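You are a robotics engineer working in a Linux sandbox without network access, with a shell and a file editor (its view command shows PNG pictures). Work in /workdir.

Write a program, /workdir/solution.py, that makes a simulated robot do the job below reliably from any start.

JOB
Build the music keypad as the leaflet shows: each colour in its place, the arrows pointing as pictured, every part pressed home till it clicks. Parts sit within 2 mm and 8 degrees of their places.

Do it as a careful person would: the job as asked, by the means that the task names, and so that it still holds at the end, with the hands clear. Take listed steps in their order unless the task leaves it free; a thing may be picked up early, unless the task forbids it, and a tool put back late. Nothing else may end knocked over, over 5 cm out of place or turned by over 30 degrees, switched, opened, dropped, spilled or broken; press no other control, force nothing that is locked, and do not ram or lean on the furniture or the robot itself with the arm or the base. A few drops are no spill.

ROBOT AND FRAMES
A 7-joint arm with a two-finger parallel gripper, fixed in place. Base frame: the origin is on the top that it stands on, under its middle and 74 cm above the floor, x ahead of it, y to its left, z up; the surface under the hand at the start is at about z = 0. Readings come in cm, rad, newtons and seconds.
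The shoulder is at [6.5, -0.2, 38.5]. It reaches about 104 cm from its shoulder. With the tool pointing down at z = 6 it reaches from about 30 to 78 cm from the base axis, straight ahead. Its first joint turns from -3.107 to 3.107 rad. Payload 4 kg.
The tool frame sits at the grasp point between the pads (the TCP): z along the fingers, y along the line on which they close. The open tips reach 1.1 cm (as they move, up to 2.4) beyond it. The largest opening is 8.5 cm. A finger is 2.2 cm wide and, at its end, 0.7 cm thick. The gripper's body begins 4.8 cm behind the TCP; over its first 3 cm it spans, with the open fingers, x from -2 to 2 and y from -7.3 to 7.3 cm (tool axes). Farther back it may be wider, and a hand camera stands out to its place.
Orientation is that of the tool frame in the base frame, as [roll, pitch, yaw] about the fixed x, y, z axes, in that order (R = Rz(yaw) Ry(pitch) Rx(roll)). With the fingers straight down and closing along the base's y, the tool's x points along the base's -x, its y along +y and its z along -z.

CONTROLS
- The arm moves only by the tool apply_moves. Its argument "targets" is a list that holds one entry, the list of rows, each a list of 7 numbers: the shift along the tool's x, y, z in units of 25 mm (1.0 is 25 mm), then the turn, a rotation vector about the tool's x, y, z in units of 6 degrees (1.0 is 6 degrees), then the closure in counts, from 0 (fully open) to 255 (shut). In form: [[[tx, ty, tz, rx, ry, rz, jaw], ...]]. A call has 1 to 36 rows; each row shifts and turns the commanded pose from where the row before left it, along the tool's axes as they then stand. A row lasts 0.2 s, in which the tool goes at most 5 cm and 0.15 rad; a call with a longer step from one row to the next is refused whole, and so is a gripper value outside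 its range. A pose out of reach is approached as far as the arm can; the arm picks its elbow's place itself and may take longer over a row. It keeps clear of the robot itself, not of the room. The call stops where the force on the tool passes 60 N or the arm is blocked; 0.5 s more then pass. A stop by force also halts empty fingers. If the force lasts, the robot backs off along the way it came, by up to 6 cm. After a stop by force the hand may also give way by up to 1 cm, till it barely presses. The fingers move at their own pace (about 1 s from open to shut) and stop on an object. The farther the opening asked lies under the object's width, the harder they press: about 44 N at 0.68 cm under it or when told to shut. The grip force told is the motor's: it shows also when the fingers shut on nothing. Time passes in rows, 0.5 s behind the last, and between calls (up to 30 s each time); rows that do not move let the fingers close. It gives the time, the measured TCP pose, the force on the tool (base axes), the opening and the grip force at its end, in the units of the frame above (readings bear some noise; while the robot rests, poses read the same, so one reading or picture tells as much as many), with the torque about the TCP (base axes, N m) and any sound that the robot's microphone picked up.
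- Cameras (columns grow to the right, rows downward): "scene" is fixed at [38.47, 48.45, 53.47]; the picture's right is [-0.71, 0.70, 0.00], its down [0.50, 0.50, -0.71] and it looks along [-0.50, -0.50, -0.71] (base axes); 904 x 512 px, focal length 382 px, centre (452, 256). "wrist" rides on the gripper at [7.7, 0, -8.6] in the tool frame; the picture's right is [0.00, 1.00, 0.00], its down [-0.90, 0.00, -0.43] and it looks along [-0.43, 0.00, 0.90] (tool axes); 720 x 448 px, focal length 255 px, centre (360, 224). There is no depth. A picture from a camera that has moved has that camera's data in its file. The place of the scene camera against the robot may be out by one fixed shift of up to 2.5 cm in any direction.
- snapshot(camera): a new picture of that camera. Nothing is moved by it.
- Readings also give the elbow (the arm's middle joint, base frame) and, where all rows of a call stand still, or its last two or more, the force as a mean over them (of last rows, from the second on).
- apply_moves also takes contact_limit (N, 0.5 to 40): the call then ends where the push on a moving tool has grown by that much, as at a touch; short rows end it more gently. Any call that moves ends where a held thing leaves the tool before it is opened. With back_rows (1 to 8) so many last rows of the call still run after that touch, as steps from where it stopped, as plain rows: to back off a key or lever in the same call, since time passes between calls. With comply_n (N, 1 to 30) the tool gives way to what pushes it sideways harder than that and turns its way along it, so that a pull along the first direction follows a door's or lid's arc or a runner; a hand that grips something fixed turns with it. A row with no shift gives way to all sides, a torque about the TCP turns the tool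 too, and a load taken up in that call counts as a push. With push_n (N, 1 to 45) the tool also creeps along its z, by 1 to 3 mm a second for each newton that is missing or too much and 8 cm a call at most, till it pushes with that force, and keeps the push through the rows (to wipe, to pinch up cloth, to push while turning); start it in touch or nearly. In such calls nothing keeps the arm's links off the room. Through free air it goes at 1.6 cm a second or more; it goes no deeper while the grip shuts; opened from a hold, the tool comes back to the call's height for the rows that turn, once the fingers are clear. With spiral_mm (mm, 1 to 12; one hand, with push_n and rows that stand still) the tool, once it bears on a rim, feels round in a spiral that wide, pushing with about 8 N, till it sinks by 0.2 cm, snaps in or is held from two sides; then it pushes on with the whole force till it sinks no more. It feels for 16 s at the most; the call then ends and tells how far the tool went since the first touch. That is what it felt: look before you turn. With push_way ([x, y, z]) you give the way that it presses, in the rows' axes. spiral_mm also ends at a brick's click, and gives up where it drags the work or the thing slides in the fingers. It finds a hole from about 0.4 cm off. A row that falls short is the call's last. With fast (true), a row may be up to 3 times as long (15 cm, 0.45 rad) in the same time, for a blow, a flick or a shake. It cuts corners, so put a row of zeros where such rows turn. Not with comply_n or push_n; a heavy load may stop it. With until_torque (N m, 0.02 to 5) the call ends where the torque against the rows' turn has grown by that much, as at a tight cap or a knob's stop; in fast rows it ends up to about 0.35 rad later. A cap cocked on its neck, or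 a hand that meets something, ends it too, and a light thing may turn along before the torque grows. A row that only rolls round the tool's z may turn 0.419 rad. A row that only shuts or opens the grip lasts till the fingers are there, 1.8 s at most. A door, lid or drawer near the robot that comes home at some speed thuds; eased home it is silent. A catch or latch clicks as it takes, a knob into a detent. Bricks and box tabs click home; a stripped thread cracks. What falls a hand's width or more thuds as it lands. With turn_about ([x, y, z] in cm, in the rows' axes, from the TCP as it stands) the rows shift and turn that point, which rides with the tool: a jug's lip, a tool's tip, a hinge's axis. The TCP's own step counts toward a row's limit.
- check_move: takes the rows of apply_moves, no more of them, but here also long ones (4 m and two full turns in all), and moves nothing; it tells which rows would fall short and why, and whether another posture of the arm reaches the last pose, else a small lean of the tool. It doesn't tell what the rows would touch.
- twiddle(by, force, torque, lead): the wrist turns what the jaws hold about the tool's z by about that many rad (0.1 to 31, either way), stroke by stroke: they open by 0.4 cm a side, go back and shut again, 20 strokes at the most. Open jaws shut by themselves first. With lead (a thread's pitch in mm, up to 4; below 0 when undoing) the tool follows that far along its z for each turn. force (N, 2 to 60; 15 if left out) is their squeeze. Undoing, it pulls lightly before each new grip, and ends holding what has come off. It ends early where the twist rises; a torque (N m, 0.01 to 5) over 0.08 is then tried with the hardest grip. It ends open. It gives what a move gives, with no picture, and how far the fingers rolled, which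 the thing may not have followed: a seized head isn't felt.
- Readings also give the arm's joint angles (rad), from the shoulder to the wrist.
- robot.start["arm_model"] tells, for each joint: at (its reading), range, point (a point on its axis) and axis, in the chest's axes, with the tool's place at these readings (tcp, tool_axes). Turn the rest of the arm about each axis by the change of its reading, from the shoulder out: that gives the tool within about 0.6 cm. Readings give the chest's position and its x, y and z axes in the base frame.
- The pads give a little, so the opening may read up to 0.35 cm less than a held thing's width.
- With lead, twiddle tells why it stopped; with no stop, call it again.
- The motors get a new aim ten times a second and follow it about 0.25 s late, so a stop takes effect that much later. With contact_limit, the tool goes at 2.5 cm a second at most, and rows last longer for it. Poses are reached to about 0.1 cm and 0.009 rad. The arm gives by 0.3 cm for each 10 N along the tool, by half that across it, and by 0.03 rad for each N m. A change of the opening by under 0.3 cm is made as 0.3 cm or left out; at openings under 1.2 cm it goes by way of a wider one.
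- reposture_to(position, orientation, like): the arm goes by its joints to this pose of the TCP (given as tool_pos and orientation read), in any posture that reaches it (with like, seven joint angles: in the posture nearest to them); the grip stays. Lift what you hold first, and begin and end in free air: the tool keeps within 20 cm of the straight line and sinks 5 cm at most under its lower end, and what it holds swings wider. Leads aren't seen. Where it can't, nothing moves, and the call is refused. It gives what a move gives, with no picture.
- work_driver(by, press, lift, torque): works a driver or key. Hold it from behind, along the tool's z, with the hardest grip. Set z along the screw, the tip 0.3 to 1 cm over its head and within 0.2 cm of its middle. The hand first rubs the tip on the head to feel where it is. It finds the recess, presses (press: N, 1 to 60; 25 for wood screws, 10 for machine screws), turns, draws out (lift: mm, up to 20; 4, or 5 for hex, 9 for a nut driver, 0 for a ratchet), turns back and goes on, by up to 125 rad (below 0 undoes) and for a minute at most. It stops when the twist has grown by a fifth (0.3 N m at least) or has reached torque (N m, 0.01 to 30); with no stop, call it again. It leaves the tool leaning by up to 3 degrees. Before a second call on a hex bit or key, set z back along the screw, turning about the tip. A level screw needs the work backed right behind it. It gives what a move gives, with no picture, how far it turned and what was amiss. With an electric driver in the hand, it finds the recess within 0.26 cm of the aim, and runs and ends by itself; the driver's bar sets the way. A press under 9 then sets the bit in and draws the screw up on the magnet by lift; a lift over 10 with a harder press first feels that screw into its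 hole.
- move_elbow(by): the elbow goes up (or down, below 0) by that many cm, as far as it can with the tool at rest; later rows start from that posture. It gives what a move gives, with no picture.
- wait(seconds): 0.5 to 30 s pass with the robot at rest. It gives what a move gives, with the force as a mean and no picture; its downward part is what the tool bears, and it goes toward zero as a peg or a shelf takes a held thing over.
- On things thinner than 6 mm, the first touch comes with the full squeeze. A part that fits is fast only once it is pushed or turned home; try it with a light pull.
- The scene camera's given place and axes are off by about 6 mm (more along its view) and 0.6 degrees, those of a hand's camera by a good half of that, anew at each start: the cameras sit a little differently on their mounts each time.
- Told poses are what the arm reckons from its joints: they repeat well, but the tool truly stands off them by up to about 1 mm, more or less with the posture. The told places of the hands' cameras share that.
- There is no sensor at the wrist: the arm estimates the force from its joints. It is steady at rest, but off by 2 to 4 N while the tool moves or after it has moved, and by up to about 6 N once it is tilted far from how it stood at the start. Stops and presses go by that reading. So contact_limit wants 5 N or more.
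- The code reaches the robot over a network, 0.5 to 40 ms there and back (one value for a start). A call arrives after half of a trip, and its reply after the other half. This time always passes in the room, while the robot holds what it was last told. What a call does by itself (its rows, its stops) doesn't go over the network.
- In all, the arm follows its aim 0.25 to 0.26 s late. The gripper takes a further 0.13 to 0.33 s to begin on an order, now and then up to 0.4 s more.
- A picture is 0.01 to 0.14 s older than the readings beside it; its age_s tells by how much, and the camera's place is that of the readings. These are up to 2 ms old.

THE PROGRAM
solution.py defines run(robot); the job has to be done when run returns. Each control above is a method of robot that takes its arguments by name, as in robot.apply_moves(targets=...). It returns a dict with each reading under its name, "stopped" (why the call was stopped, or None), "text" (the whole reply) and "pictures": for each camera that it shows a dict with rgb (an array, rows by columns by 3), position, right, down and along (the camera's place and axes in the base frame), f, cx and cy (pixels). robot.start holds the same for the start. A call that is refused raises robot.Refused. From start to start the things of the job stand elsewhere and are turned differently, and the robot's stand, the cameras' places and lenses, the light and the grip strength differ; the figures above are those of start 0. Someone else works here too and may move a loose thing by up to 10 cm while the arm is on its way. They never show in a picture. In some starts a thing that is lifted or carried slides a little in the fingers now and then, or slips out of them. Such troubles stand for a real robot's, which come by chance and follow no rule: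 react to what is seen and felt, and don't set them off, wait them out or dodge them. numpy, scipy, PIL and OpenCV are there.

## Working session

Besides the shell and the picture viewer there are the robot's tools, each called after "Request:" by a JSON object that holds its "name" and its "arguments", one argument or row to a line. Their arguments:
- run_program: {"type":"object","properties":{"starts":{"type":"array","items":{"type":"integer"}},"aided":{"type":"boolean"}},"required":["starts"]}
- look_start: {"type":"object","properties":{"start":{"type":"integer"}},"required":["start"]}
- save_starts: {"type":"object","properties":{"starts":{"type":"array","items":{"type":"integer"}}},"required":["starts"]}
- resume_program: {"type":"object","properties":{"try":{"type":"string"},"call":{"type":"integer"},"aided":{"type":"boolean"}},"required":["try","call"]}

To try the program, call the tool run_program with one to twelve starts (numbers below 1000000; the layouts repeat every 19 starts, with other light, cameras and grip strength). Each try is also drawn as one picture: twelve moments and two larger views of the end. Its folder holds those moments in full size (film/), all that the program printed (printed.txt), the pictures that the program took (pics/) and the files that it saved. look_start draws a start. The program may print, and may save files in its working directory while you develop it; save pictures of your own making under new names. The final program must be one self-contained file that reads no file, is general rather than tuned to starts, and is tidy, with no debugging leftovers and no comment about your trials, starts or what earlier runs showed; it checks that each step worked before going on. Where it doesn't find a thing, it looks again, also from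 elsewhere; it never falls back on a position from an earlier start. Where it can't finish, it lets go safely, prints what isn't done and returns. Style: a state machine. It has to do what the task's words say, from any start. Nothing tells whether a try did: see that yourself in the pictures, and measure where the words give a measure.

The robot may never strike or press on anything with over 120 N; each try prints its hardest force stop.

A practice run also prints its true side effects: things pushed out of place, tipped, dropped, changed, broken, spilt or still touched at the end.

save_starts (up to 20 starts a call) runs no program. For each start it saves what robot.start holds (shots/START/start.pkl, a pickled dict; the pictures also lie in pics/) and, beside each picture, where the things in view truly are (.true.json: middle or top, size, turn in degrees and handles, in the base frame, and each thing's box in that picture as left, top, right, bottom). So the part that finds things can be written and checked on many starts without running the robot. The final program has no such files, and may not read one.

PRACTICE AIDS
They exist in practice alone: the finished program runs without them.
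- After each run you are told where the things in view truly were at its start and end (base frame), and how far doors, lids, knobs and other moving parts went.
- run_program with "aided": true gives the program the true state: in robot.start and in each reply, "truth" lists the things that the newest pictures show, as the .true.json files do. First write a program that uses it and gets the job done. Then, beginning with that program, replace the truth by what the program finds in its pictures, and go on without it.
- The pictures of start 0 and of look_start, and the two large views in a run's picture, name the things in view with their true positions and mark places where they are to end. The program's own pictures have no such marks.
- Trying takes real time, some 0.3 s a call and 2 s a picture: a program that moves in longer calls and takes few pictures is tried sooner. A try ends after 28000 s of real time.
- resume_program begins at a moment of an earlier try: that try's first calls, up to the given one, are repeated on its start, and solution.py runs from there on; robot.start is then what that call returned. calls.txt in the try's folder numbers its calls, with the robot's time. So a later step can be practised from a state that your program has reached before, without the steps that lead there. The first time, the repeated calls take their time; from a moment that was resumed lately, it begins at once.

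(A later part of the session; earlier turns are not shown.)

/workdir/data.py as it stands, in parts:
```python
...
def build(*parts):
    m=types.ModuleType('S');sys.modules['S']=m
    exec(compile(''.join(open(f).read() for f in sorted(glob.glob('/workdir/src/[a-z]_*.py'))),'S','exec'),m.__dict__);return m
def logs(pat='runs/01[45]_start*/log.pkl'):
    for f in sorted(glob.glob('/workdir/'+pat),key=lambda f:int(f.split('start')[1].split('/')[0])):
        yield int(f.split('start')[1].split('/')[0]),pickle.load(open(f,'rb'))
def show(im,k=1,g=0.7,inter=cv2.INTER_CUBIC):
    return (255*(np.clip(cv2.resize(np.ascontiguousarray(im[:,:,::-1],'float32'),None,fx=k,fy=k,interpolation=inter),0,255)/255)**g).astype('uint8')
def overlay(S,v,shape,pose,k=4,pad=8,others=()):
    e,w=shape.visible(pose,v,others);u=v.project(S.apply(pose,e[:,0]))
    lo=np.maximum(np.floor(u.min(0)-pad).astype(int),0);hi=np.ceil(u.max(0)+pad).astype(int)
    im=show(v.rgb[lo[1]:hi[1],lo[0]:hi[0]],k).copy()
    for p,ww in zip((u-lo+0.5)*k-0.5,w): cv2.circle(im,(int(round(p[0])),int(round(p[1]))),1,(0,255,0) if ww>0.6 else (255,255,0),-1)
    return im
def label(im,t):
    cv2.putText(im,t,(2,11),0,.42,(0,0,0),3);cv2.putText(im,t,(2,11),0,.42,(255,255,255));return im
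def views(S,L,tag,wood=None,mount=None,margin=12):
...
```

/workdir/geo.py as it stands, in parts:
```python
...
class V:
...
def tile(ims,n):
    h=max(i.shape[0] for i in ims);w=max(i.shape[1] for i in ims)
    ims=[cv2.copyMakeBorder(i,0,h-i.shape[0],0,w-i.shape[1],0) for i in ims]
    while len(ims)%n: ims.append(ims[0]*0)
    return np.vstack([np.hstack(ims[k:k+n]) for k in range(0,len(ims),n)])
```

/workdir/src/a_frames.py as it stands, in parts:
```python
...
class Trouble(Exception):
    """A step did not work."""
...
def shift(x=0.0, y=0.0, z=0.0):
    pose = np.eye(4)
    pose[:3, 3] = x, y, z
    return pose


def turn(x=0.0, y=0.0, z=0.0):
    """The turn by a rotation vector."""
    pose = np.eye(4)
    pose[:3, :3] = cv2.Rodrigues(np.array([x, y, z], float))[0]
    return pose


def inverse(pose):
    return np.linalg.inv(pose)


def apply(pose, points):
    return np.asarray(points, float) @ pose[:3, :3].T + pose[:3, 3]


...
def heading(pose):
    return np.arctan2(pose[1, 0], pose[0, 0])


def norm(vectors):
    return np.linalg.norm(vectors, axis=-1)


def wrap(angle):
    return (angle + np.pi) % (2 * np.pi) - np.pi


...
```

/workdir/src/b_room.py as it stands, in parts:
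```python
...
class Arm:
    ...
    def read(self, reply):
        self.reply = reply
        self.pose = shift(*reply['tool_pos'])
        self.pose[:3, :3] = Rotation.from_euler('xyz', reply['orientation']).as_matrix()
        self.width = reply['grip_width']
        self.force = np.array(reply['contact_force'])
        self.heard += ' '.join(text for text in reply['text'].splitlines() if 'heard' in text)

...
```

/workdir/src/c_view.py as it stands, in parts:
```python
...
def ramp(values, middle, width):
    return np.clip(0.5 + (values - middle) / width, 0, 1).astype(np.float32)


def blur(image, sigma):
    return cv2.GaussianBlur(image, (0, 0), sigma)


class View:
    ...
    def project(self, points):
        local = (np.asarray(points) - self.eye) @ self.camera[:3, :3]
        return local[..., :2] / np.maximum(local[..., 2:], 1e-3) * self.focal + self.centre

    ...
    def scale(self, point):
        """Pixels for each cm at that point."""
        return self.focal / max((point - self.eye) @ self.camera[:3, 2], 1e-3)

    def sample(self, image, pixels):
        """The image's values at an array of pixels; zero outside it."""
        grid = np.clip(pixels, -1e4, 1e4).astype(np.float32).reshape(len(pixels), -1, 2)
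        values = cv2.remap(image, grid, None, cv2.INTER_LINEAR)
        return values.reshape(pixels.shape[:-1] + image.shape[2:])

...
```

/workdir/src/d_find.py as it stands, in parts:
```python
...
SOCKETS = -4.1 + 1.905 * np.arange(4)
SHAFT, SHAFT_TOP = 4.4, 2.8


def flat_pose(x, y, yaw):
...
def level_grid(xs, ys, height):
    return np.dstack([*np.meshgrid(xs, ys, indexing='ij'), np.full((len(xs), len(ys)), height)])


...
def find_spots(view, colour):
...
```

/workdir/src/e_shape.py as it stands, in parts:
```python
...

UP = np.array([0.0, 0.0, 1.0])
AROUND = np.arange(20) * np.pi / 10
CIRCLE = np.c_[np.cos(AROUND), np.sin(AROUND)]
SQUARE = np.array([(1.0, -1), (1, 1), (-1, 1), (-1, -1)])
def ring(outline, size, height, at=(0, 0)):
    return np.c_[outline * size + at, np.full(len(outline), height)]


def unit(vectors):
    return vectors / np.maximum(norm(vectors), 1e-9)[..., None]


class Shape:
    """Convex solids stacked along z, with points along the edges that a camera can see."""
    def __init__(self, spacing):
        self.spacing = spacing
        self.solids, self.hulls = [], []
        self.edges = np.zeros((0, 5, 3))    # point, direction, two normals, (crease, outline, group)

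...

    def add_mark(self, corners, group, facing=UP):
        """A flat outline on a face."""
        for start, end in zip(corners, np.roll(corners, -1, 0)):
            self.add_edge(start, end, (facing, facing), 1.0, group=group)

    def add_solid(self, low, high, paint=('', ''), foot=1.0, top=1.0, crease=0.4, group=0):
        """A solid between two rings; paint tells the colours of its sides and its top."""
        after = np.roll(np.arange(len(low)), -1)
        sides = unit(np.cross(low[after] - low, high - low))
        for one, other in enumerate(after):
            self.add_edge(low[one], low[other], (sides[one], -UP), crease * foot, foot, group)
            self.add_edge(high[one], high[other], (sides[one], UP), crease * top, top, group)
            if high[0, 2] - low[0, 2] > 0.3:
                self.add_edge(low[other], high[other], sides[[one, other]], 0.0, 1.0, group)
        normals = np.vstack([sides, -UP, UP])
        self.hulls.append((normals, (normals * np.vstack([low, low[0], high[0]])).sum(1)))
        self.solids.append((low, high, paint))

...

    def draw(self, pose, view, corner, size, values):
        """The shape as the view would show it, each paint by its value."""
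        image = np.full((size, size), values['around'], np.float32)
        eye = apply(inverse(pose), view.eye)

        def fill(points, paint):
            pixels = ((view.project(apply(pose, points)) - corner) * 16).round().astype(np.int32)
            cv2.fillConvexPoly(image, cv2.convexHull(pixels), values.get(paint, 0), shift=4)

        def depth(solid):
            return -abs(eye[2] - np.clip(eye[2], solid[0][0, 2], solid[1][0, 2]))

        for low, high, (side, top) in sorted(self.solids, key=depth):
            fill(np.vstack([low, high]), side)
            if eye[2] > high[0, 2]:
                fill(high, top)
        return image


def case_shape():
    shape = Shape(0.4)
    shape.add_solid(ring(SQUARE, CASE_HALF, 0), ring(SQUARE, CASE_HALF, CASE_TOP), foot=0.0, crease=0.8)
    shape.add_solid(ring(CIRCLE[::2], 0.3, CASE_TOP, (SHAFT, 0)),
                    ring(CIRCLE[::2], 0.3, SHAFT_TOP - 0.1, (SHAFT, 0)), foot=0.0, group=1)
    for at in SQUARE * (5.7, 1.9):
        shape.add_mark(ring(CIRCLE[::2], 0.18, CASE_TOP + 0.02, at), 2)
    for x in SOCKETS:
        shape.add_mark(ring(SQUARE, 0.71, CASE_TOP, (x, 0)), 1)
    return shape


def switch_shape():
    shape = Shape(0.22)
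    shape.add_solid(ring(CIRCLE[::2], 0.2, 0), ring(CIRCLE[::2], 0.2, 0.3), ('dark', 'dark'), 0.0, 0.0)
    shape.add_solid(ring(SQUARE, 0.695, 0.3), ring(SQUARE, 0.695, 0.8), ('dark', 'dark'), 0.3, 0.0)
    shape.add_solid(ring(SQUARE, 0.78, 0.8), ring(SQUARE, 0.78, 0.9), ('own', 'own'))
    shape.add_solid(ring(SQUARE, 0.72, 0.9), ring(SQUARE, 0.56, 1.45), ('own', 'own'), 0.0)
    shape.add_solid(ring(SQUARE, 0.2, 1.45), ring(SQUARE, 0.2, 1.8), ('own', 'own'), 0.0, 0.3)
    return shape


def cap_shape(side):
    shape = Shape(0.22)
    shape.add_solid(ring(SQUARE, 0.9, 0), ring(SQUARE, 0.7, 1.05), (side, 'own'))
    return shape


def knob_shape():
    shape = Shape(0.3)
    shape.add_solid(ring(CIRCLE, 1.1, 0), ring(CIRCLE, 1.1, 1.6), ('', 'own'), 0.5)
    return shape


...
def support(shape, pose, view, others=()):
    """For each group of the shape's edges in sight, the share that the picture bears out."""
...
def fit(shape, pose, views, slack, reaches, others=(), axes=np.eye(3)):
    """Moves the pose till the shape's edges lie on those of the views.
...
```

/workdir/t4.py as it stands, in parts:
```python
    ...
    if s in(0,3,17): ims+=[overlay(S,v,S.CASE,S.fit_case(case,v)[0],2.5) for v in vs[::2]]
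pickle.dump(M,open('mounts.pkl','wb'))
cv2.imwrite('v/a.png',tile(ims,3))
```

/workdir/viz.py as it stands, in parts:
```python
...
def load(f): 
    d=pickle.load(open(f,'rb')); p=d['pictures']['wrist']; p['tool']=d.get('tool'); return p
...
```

View /workdir/v/a.png

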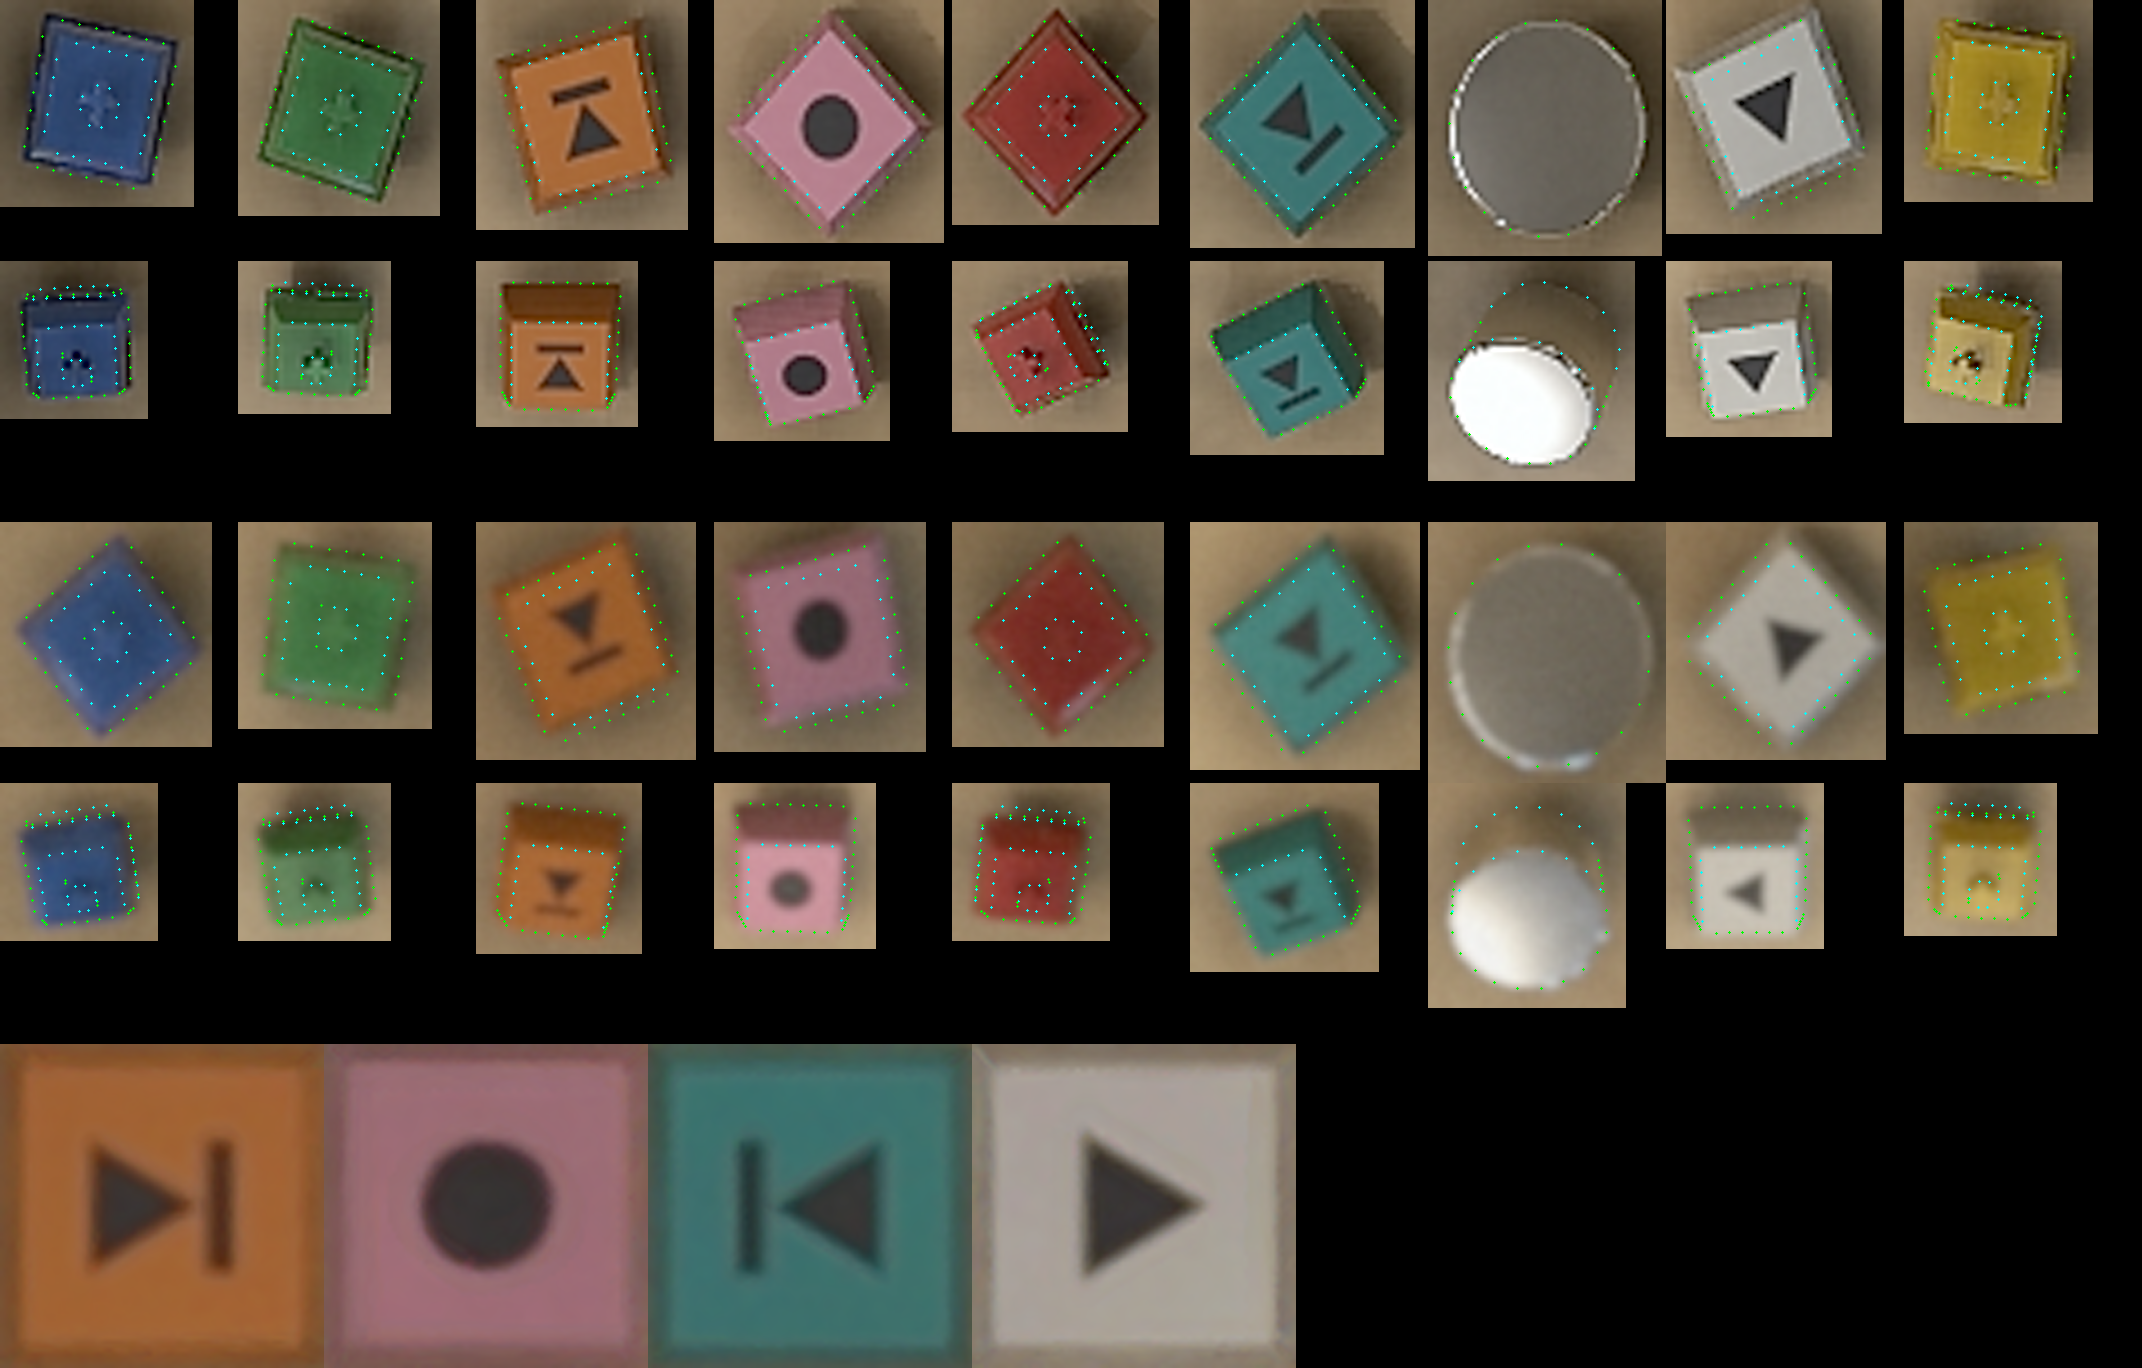

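```bash
cd /workdir; python3 - <<'E'
s=open('src/e_shape.py').read()
a=s.index("    def draw(self");b=s.index("def case_shape")
s=s[:a]+'''    def corners(self):
        return np.vstack([corners for solid in self.solids for corners in solid[:2]])

    def draw(self, pose, view, corner, size):
        """A square cut from the view, with the paint that each pixel would show."""
        image = np.zeros((size, size), np.uint8)
        height = apply(inverse(pose), view.eye)[2]

        def fill(points, paint):
            pixels = ((view.project(apply(pose, points)) - corner) * 16).round().astype(np.int32)
            cv2.fillConvexPoly(image, cv2.convexHull(pixels), paint, shift=4)

        for low, high, (side, end) in sorted(self.solids, key=lambda solid: -abs(
                height - np.clip(height, solid[0][0, 2], solid[1][0, 2]))):
            fill(np.vstack([low, high]), side)
            if not low[0, 2] < height < high[0, 2]:
                fill(high if height > high[0, 2] else low, end)
        return image


'''+s[b:]
s=s.replace("paint=('', '')","paint=(ANY, ANY)").replace("('dark', 'dark')","(DARK, DARK)").replace("('own', 'own')","(OWN, OWN)").replace("('', 'own')","(ANY, OWN)")
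s=s.replace("of its sides and its top","of its sides and its ends")
s=s.replace("UP = np.array([0.0, 0.0, 1.0])\n","UP = np.array([0.0, 0.0, 1.0])\nOWN, DARK, ANY = 1, 2, 3                # paints: the part's own colour, black, and mirrored\n")
a=s.index("def cap_shape");b=s.index("def knob_shape")
s=s[:a]+'''def cap_shape(icon, side=OWN):
    shape = Shape(0.16)
    shape.add_solid(ring(SQUARE, 0.9, 0), ring(SQUARE, 0.7, CAP_TOP), (side, OWN), 0.7, 0.7)
    for outline in icon:
        shape.add_mark(ring(outline, 1, CAP_TOP), 1)
    return shape


'''+s[b:]
s=s.replace("        self.solids, self.hulls = [], []","        self.solids, self.hulls, self.marks = [], [], []")
s=s.replace('''    def add_mark(self, corners, group, facing=UP):
        """A flat outline on a face."""
''','''    def add_mark(self, corners, group, facing=UP):
        """A flat outline on a face."""
        self.marks.append(corners)
''')
open('src/e_shape.py','w').write(s)
s=open('src/d_find.py').read()
s=s.replace("SHAFT, SHAFT_TOP = 4.4, 2.8\n","SHAFT, SHAFT_TOP = 4.4, 2.8\nCAP_TOP = 1.05\n")
open('src/d_find.py','w').write(s)
E
cat > src/f_parts.py <<'E'


# --------------------------------------------------------------------------------- the parts

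PLAY = [np.array([(-0.245, -0.37), (0.37, 0), (-0.245, 0.37)])]
SKIP = [np.array([(-0.357, -0.33), (0.19, 0), (-0.357, 0.33)]), SQUARE * (0.063, 0.33) + (0.297, 0)]
BACK = [-outline for outline in SKIP]
RECORD = [CIRCLE * 0.325]


@dataclass
class Kind:
    """What the parts of one sort have in common."""
    seat: float             # height of its foot when it is home
    entry: float            # how far above that it can first touch the case
    width: float
    grip: float             # height of the finger tips above its foot while it is fitted
    faces: int              # ways round in which it can be gripped
    rests: tuple            # tilts at which it can lie, in degrees
    side: float             # the one of those at which it lies on its side
    drop: float             # how far above the table it may be let go


SWITCH = Kind(0.9, 0.8, 1.56, 1.0, 4, (0, 31, 77, 112, 136, 180), 77, 0.0)
CAP = Kind(2.37, 0.35, 1.8, 0.27, 4, (0, 101, 180), 101, 0.45)
KNOB = Kind(1.7, 1.1, 2.2, 0.5, 24, (0, 90, 180), 90, 0.3)


@dataclass(eq=False)
class Part:
    name: str
    colour: str
    kind: Kind
    shape: Shape
    x: float                # its place along the case
    turns: int              # ways round in which it may sit
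    pose: np.ndarray = None
    home: bool = False
    ruled_out: list = field(default_factory=list)

    def seat(self, case):
        return case @ shift(self.x, 0, self.kind.seat)

    def middle(self):
        return np.array([0, 0, self.shape.corners()[:, 2].max() / 2])

    def lowest(self, pose):
        return apply(pose, self.shape.corners())[:, 2].min()


def leaflet_parts():
    """The parts in the leaflet's order; the case's x runs toward the knob."""
    parts = [Part(f'{colour} switch', colour, SWITCH, switch_shape(), x, 4)
             for colour, x in zip(('blue', 'red', 'yellow', 'green'), SOCKETS)]
    return parts + [Part('teal cap', 'teal', CAP, cap_shape(BACK), SOCKETS[0], 1),
                    Part('white cap', 'grey', CAP, cap_shape(PLAY, ANY), SOCKETS[1], 1),
                    Part('pink cap', 'pink', CAP, cap_shape(RECORD), SOCKETS[2], 4),
                    Part('orange cap', 'orange', CAP, cap_shape(SKIP), SOCKETS[3], 1),
                    Part('knob', 'grey', KNOB, knob_shape(), SHAFT, 24)]


def tilt(pose):
    return np.arccos(np.clip(pose[2, 2], -1, 1))


def triangulate(views, pixels):
    rays = [unit(view.camera[:3, :3] @ np.r_[pixel - view.centre, view.focal])
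            for view, pixel in zip(views, pixels)]
    across = [np.eye(3) - np.outer(ray, ray) for ray in rays]
    return np.linalg.solve(sum(across), sum(matrix @ view.eye for matrix, view in zip(across, views)))


class Patch:
    """The square of a view around a point, with each pixel's evidence for each paint."""

    def __init__(self, view, colour, point):
        self.view = view
        self.size = 2 * int(2.0 * view.scale(point))
        self.play = self.size // 7
        self.corner = np.round(view.project(point)) - self.size // 2
        steps = np.arange(-self.play, self.size + self.play)
        pixels = self.corner + np.dstack(np.meshgrid(steps, steps))
        free = view.sample(view.free, pixels)
        maps = {OWN: 2 * view.colour[colour] - 1, DARK: ramp(-view.light, 0.9, 0.6) - 0.5,
                ANY: 0.9 * (1 - view.colour['wood']) - 0.1}
        self.evidence = {paint: view.sample(image, pixels) * free for paint, image in maps.items()}
        self.total = max(np.maximum(self.evidence[OWN], 0).sum(), 1.2 * view.scale(point) ** 2)

    def scores(self, shape, pose):
        """How well the shape explains the patch, for each shift within the play."""
        paints = shape.draw(pose, self.view, self.corner, self.size)
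        return sum(cv2.matchTemplate(evidence, (paints == paint).astype(np.float32), cv2.TM_CCORR)
                   for paint, evidence in self.evidence.items()) / self.total

    def score(self, shape, pose):
        return self.scores(shape, pose)[self.play, self.play]

    def best(self, shape, pose):
        _, score, _, at = cv2.minMaxLoc(self.scores(shape, pose))
        return score, np.array(at) - self.play


def icon_match(shape, pose, views):
    """How well the dark print on a cap's top agrees with its icon, from -1 to 1."""
    axis = np.arange(-13, 14) * 0.04
    inked = np.zeros((len(axis), len(axis)), np.uint8)
    for mark in shape.marks:
        cv2.fillConvexPoly(inked, ((mark[:, 1::-1] / 0.04 + 13) * 16).round().astype(np.int32), 1, shift=4)
    face = apply(pose, level_grid(axis, axis, CAP_TOP))
    return np.mean([np.corrcoef(-view.sample(view.rgb, view.project(face)).sum(-1).ravel() + 1e-6 * inked.ravel(),
                                blur(inked.astype(np.float32), 1).ravel())[0, 1] for view in views])


def settle(part, pose, views, others=(), reaches=(3, 2, 1.5, 1.2)):
    """Fits a part that lies still; it is held to its tilt, and to the table if it is near that."""
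    lying = 0.1 < tilt(pose) < 3
    on_table = part.lowest(pose) < 0.35
    if on_table:
        pose = shift(z=-part.lowest(pose)) @ pose
    yaw = np.arctan2(pose[1, 2], pose[0, 2])
    sway = 0.0 if on_table else 0.05
    spin = 0.3 if lying or part.kind is not KNOB else 0.0
    slack = (1, 1, 0.05 if on_table else 1, sway, 0.05 if lying else sway, spin)
    return fit(part.shape, pose, views, slack, reaches, others, turn(z=yaw)[:3, :3])


def estimate(part, views, point, others=()):
    """The pose of a part near the point, however it lies, and how sure that is."""
    patches = [Patch(view, part.colour, point) for view in views]
    centre, trials = part.middle(), []
    for rest in np.radians(part.kind.rests):
        whole = 360 if 0 < rest < np.pi else 360 / part.kind.faces
        guesses = []
        for yaw in np.radians(np.arange(0, whole, 7.5)):
            pose = shift(*point) @ turn(z=yaw) @ turn(y=rest) @ shift(*-centre)
            scores, offsets = zip(*(patch.best(part.shape, pose) for patch in patches))
            guesses.append((np.mean(scores), pose, offsets))
        for _, pose, offsets in sorted(guesses, key=lambda guess: -guess[0])[:3 if whole > 90 else 1]:
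            there = triangulate(views, [view.project(point) + offset for view, offset in zip(views, offsets)])
            for quarter in range(4 if part.shape.marks and rest == 0 else 1):
                guess = shift(*there - point) @ pose @ turn(z=quarter * np.pi / 2)
                try:
                    found = settle(part, guess, views, others)
                    edges = np.mean([support(part.shape, found, view, others)[0] for view in views])
                except Trouble:
                    continue
                area = np.mean([patch.score(part.shape, found) for patch in patches])
                icon = icon_match(part.shape, found, views) - 0.6 if part.shape.marks and rest == 0 else 0
                trials.append(((min(area, 1.2) + edges + icon) / 2 + 0.04 * (rest == 0), found, (round(np.degrees(rest)), area, edges, icon)))
    if not trials:
        raise Trouble(f'the {part.name} cannot be made out')
    estimate.trials = sorted(trials, key=lambda trial: -trial[0])
    sure, pose, _ = max(trials, key=lambda trial: trial[0])
    return pose, sure
E
cat > t5.py <<'E'
from data import *
import time
S=build();M=pickle.load(open('mounts.pkl','rb'));R={};ims=[]
P={p.name:p for p in S.leaflet_parts()}
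nm=lambda n:n.replace('key ','').replace('volume ','')
st=[int(a) for a in sys.argv[1:]]
for s,L in logs():
    if s not in M or s not in st: continue
    _,_,w=views(S,L,'survey');es,vs,_=views(S,L,'part',w,M[s],4)
    for k in range(0,len(es)-1,2):
        n=es[k]['name'];t=es[k+1]['truth'][n];p=P[nm(n)];V=vs[k:k+2];X=np.array(t['centre'])
        sp=[min(S.find_spots(v,p.colour),key=lambda q:S.norm(q.point-X),default=None) for v in V]
        if any(q is None or S.norm(q.point-X)>2 for q in sp): print(s,n,'no spot',[q and S.norm(q.point-X).round(1) for q in sp]);continue
        Y=S.triangulate(V,[v.project(q.point) for v,q in zip(V,sp)]);t0=time.time()
        q,sure=S.estimate(p,V,Y);tr=S.estimate.trials;t0=time.time()-t0
        alt=next((x for x in tr if x[2][0]!=tr[0][2][0]),None)
        d=S.inverse(V[1].tool)[:3,:3]@(S.apply(q,p.middle())-X);dy=np.degrees(S.wrap(p.turns*(S.heading(q)-np.radians(t['yaw'])))/p.turns)
        oth=S.estimate(P['knob' if p.name=='white cap' else 'white cap'],V,Y)[1] if p.colour=='grey' else 0
        R.setdefault(n,[]).append([*d,dy,sure,sure-alt[0],sure-tr[1][0],oth,t0])
        if tr[0][2][0]!=0 or abs(d).max()>.16 or (abs(dy)>2 and p.turns<9) or sure-alt[0]<0.04 or oth>sure-.08:
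            print(s,n,t['tilt'],d,round(dy,1),round(sure,2),np.round(tr[0][2],2),round(alt[0],2),np.round(alt[2],2),round(oth,2));ims+=[label(overlay(S,v,p.shape,q,4,6),f'{s}') for v in V]
for n,r in R.items(): print(n.ljust(18),np.median(r,0),np.std(r,0)[:4],np.min(r,0)[4:7])
if ims: cv2.imwrite(f'v/a{st[0]}.png',tile(ims[:24],8))
E
export OMP_NUM_THREADS=1 OPENBLAS_NUM_THREADS=1; (python3 t5.py 0 1 2 3 4 5 6 7 8 > o1.txt 2>&1 &  python3 t5.py 10 11 12 13 14 15 16 17 18 28 >o2.txt 2>&1; wait); cat o1.txt o2.txt
```

```text
0 volume knob 0 [-0.009  0.047  0.02 ] 5.0 0.92 [0.   0.95 0.81 0.  ] 0.89 [180.     0.95   0.83   0.  ] 0.67
5 blue key switch 0 [ 0.053 -0.03   0.008] 0.2 0.48 [0.   0.11 0.76 0.  ] 0.45 [31.    0.26  0.64  0.  ] 0
7 pink key cap no spot [np.float64(5.4), np.float64(0.5)]
blue key switch    [-0.002 -0.03   0.012 -0.171  0.802  0.121  0.121  0.     1.3  ] [0.045 0.048 0.017 0.369] [0.479 0.03  0.03 ]
green key switch   [-0.009 -0.019  0.002 -0.017  0.848  0.127  0.127  0.     1.274] [0.029 0.038 0.011 0.438] [0.626 0.073 0.073]
orange key cap     [ 0.017 -0.011 -0.041 -0.159  1.079  0.466  0.117  0.     0.484] [0.068 0.019 0.017 0.41 ] [1.056 0.373 0.108]
pink key cap       [-0.037 -0.017 -0.038 -0.172  0.977  0.363  0.     0.     0.518] [0.053 0.034 0.017 0.611] [0.778 0.269 0.   ]
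red key switch     [ 0.029  0.025 -0.006 -0.136  0.85   0.13   0.13   0.     1.342] [0.046 0.036 0.014 0.377] [0.766 0.086 0.086]
teal key cap       [-0.026  0.004 -0.028 -0.177  1.027  0.363  0.108  0.     0.464] [0.04  0.026 0.011 0.465] [0.958 0.298 0.1  ]
volume knob        [ 0.028 -0.023  0.013 -1.     0.923  0.05   0.05   0.651  0.327] [0.064 0.044 0.015 2.917] [0.835 0.033 0.033]
white key cap      [ 0.006  0.003 -0.039 -0.259  1.108  0.412  0.106  0.603  0.466] [0.061 0.036 0.009 0.451] [1.009 0.365 0.084]
yellow key switch  [-0.026  0.027  0.002 -0.156  0.854  0.107  0.107  0.     1.246] [0.037 0.046 0.01  0.539] [0.701 0.081 0.081]
10 pink key cap no spot [None, np.float64(0.4)]
12 red key switch no spot [np.float64(5.5), np.float64(0.4)]
blue key switch    [-0.006  0.04   0.015 -0.205  0.808  0.128  0.128  0.     1.761] [0.035 0.036 0.015 0.456] [0.773 0.083 0.083]
green key switch   [ 0.031  0.035 -0.012  0.406  0.85   0.135  0.135  0.     1.47 ] [0.039 0.034 0.019 0.553] [0.788 0.065 0.065]
orange key cap     [ 0.013  0.041 -0.038 -0.03   1.045  0.41   0.113  0.     0.467] [0.064 0.033 0.021 0.489] [0.957 0.336 0.105]
red key switch     [ 0.035  0.036  0.001 -0.104  0.839  0.13   0.13   0.     1.431] [0.048 0.016 0.013 0.467] [0.777 0.047 0.047]
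teal key cap       [-0.014  0.044 -0.033  0.433  1.014  0.356  0.108  0.     0.6  ] [0.031 0.037 0.028 0.706] [0.913 0.284 0.101]
volume knob        [0.009 0.037 0.007 0.25  0.906 0.047 0.047 0.636 0.437] [0.041 0.046 0.013 2.941] [0.841 0.042 0.042]
white key cap      [-0.009  0.041 -0.044  0.132  1.073  0.398  0.1    0.6    0.626] [0.044 0.041 0.011 0.517] [0.96  0.329 0.072]
yellow key switch  [ 0.013  0.022 -0.    -0.185  0.814  0.111  0.111  0.     1.579] [0.042 0.041 0.017 0.397] [0.464 0.088 0.088]
pink key cap       [ 0.016  0.039 -0.041  0.473  0.946  0.297  0.     0.     0.492] [0.046 0.039 0.017 0.466] [0.867 0.271 0.   ]
```

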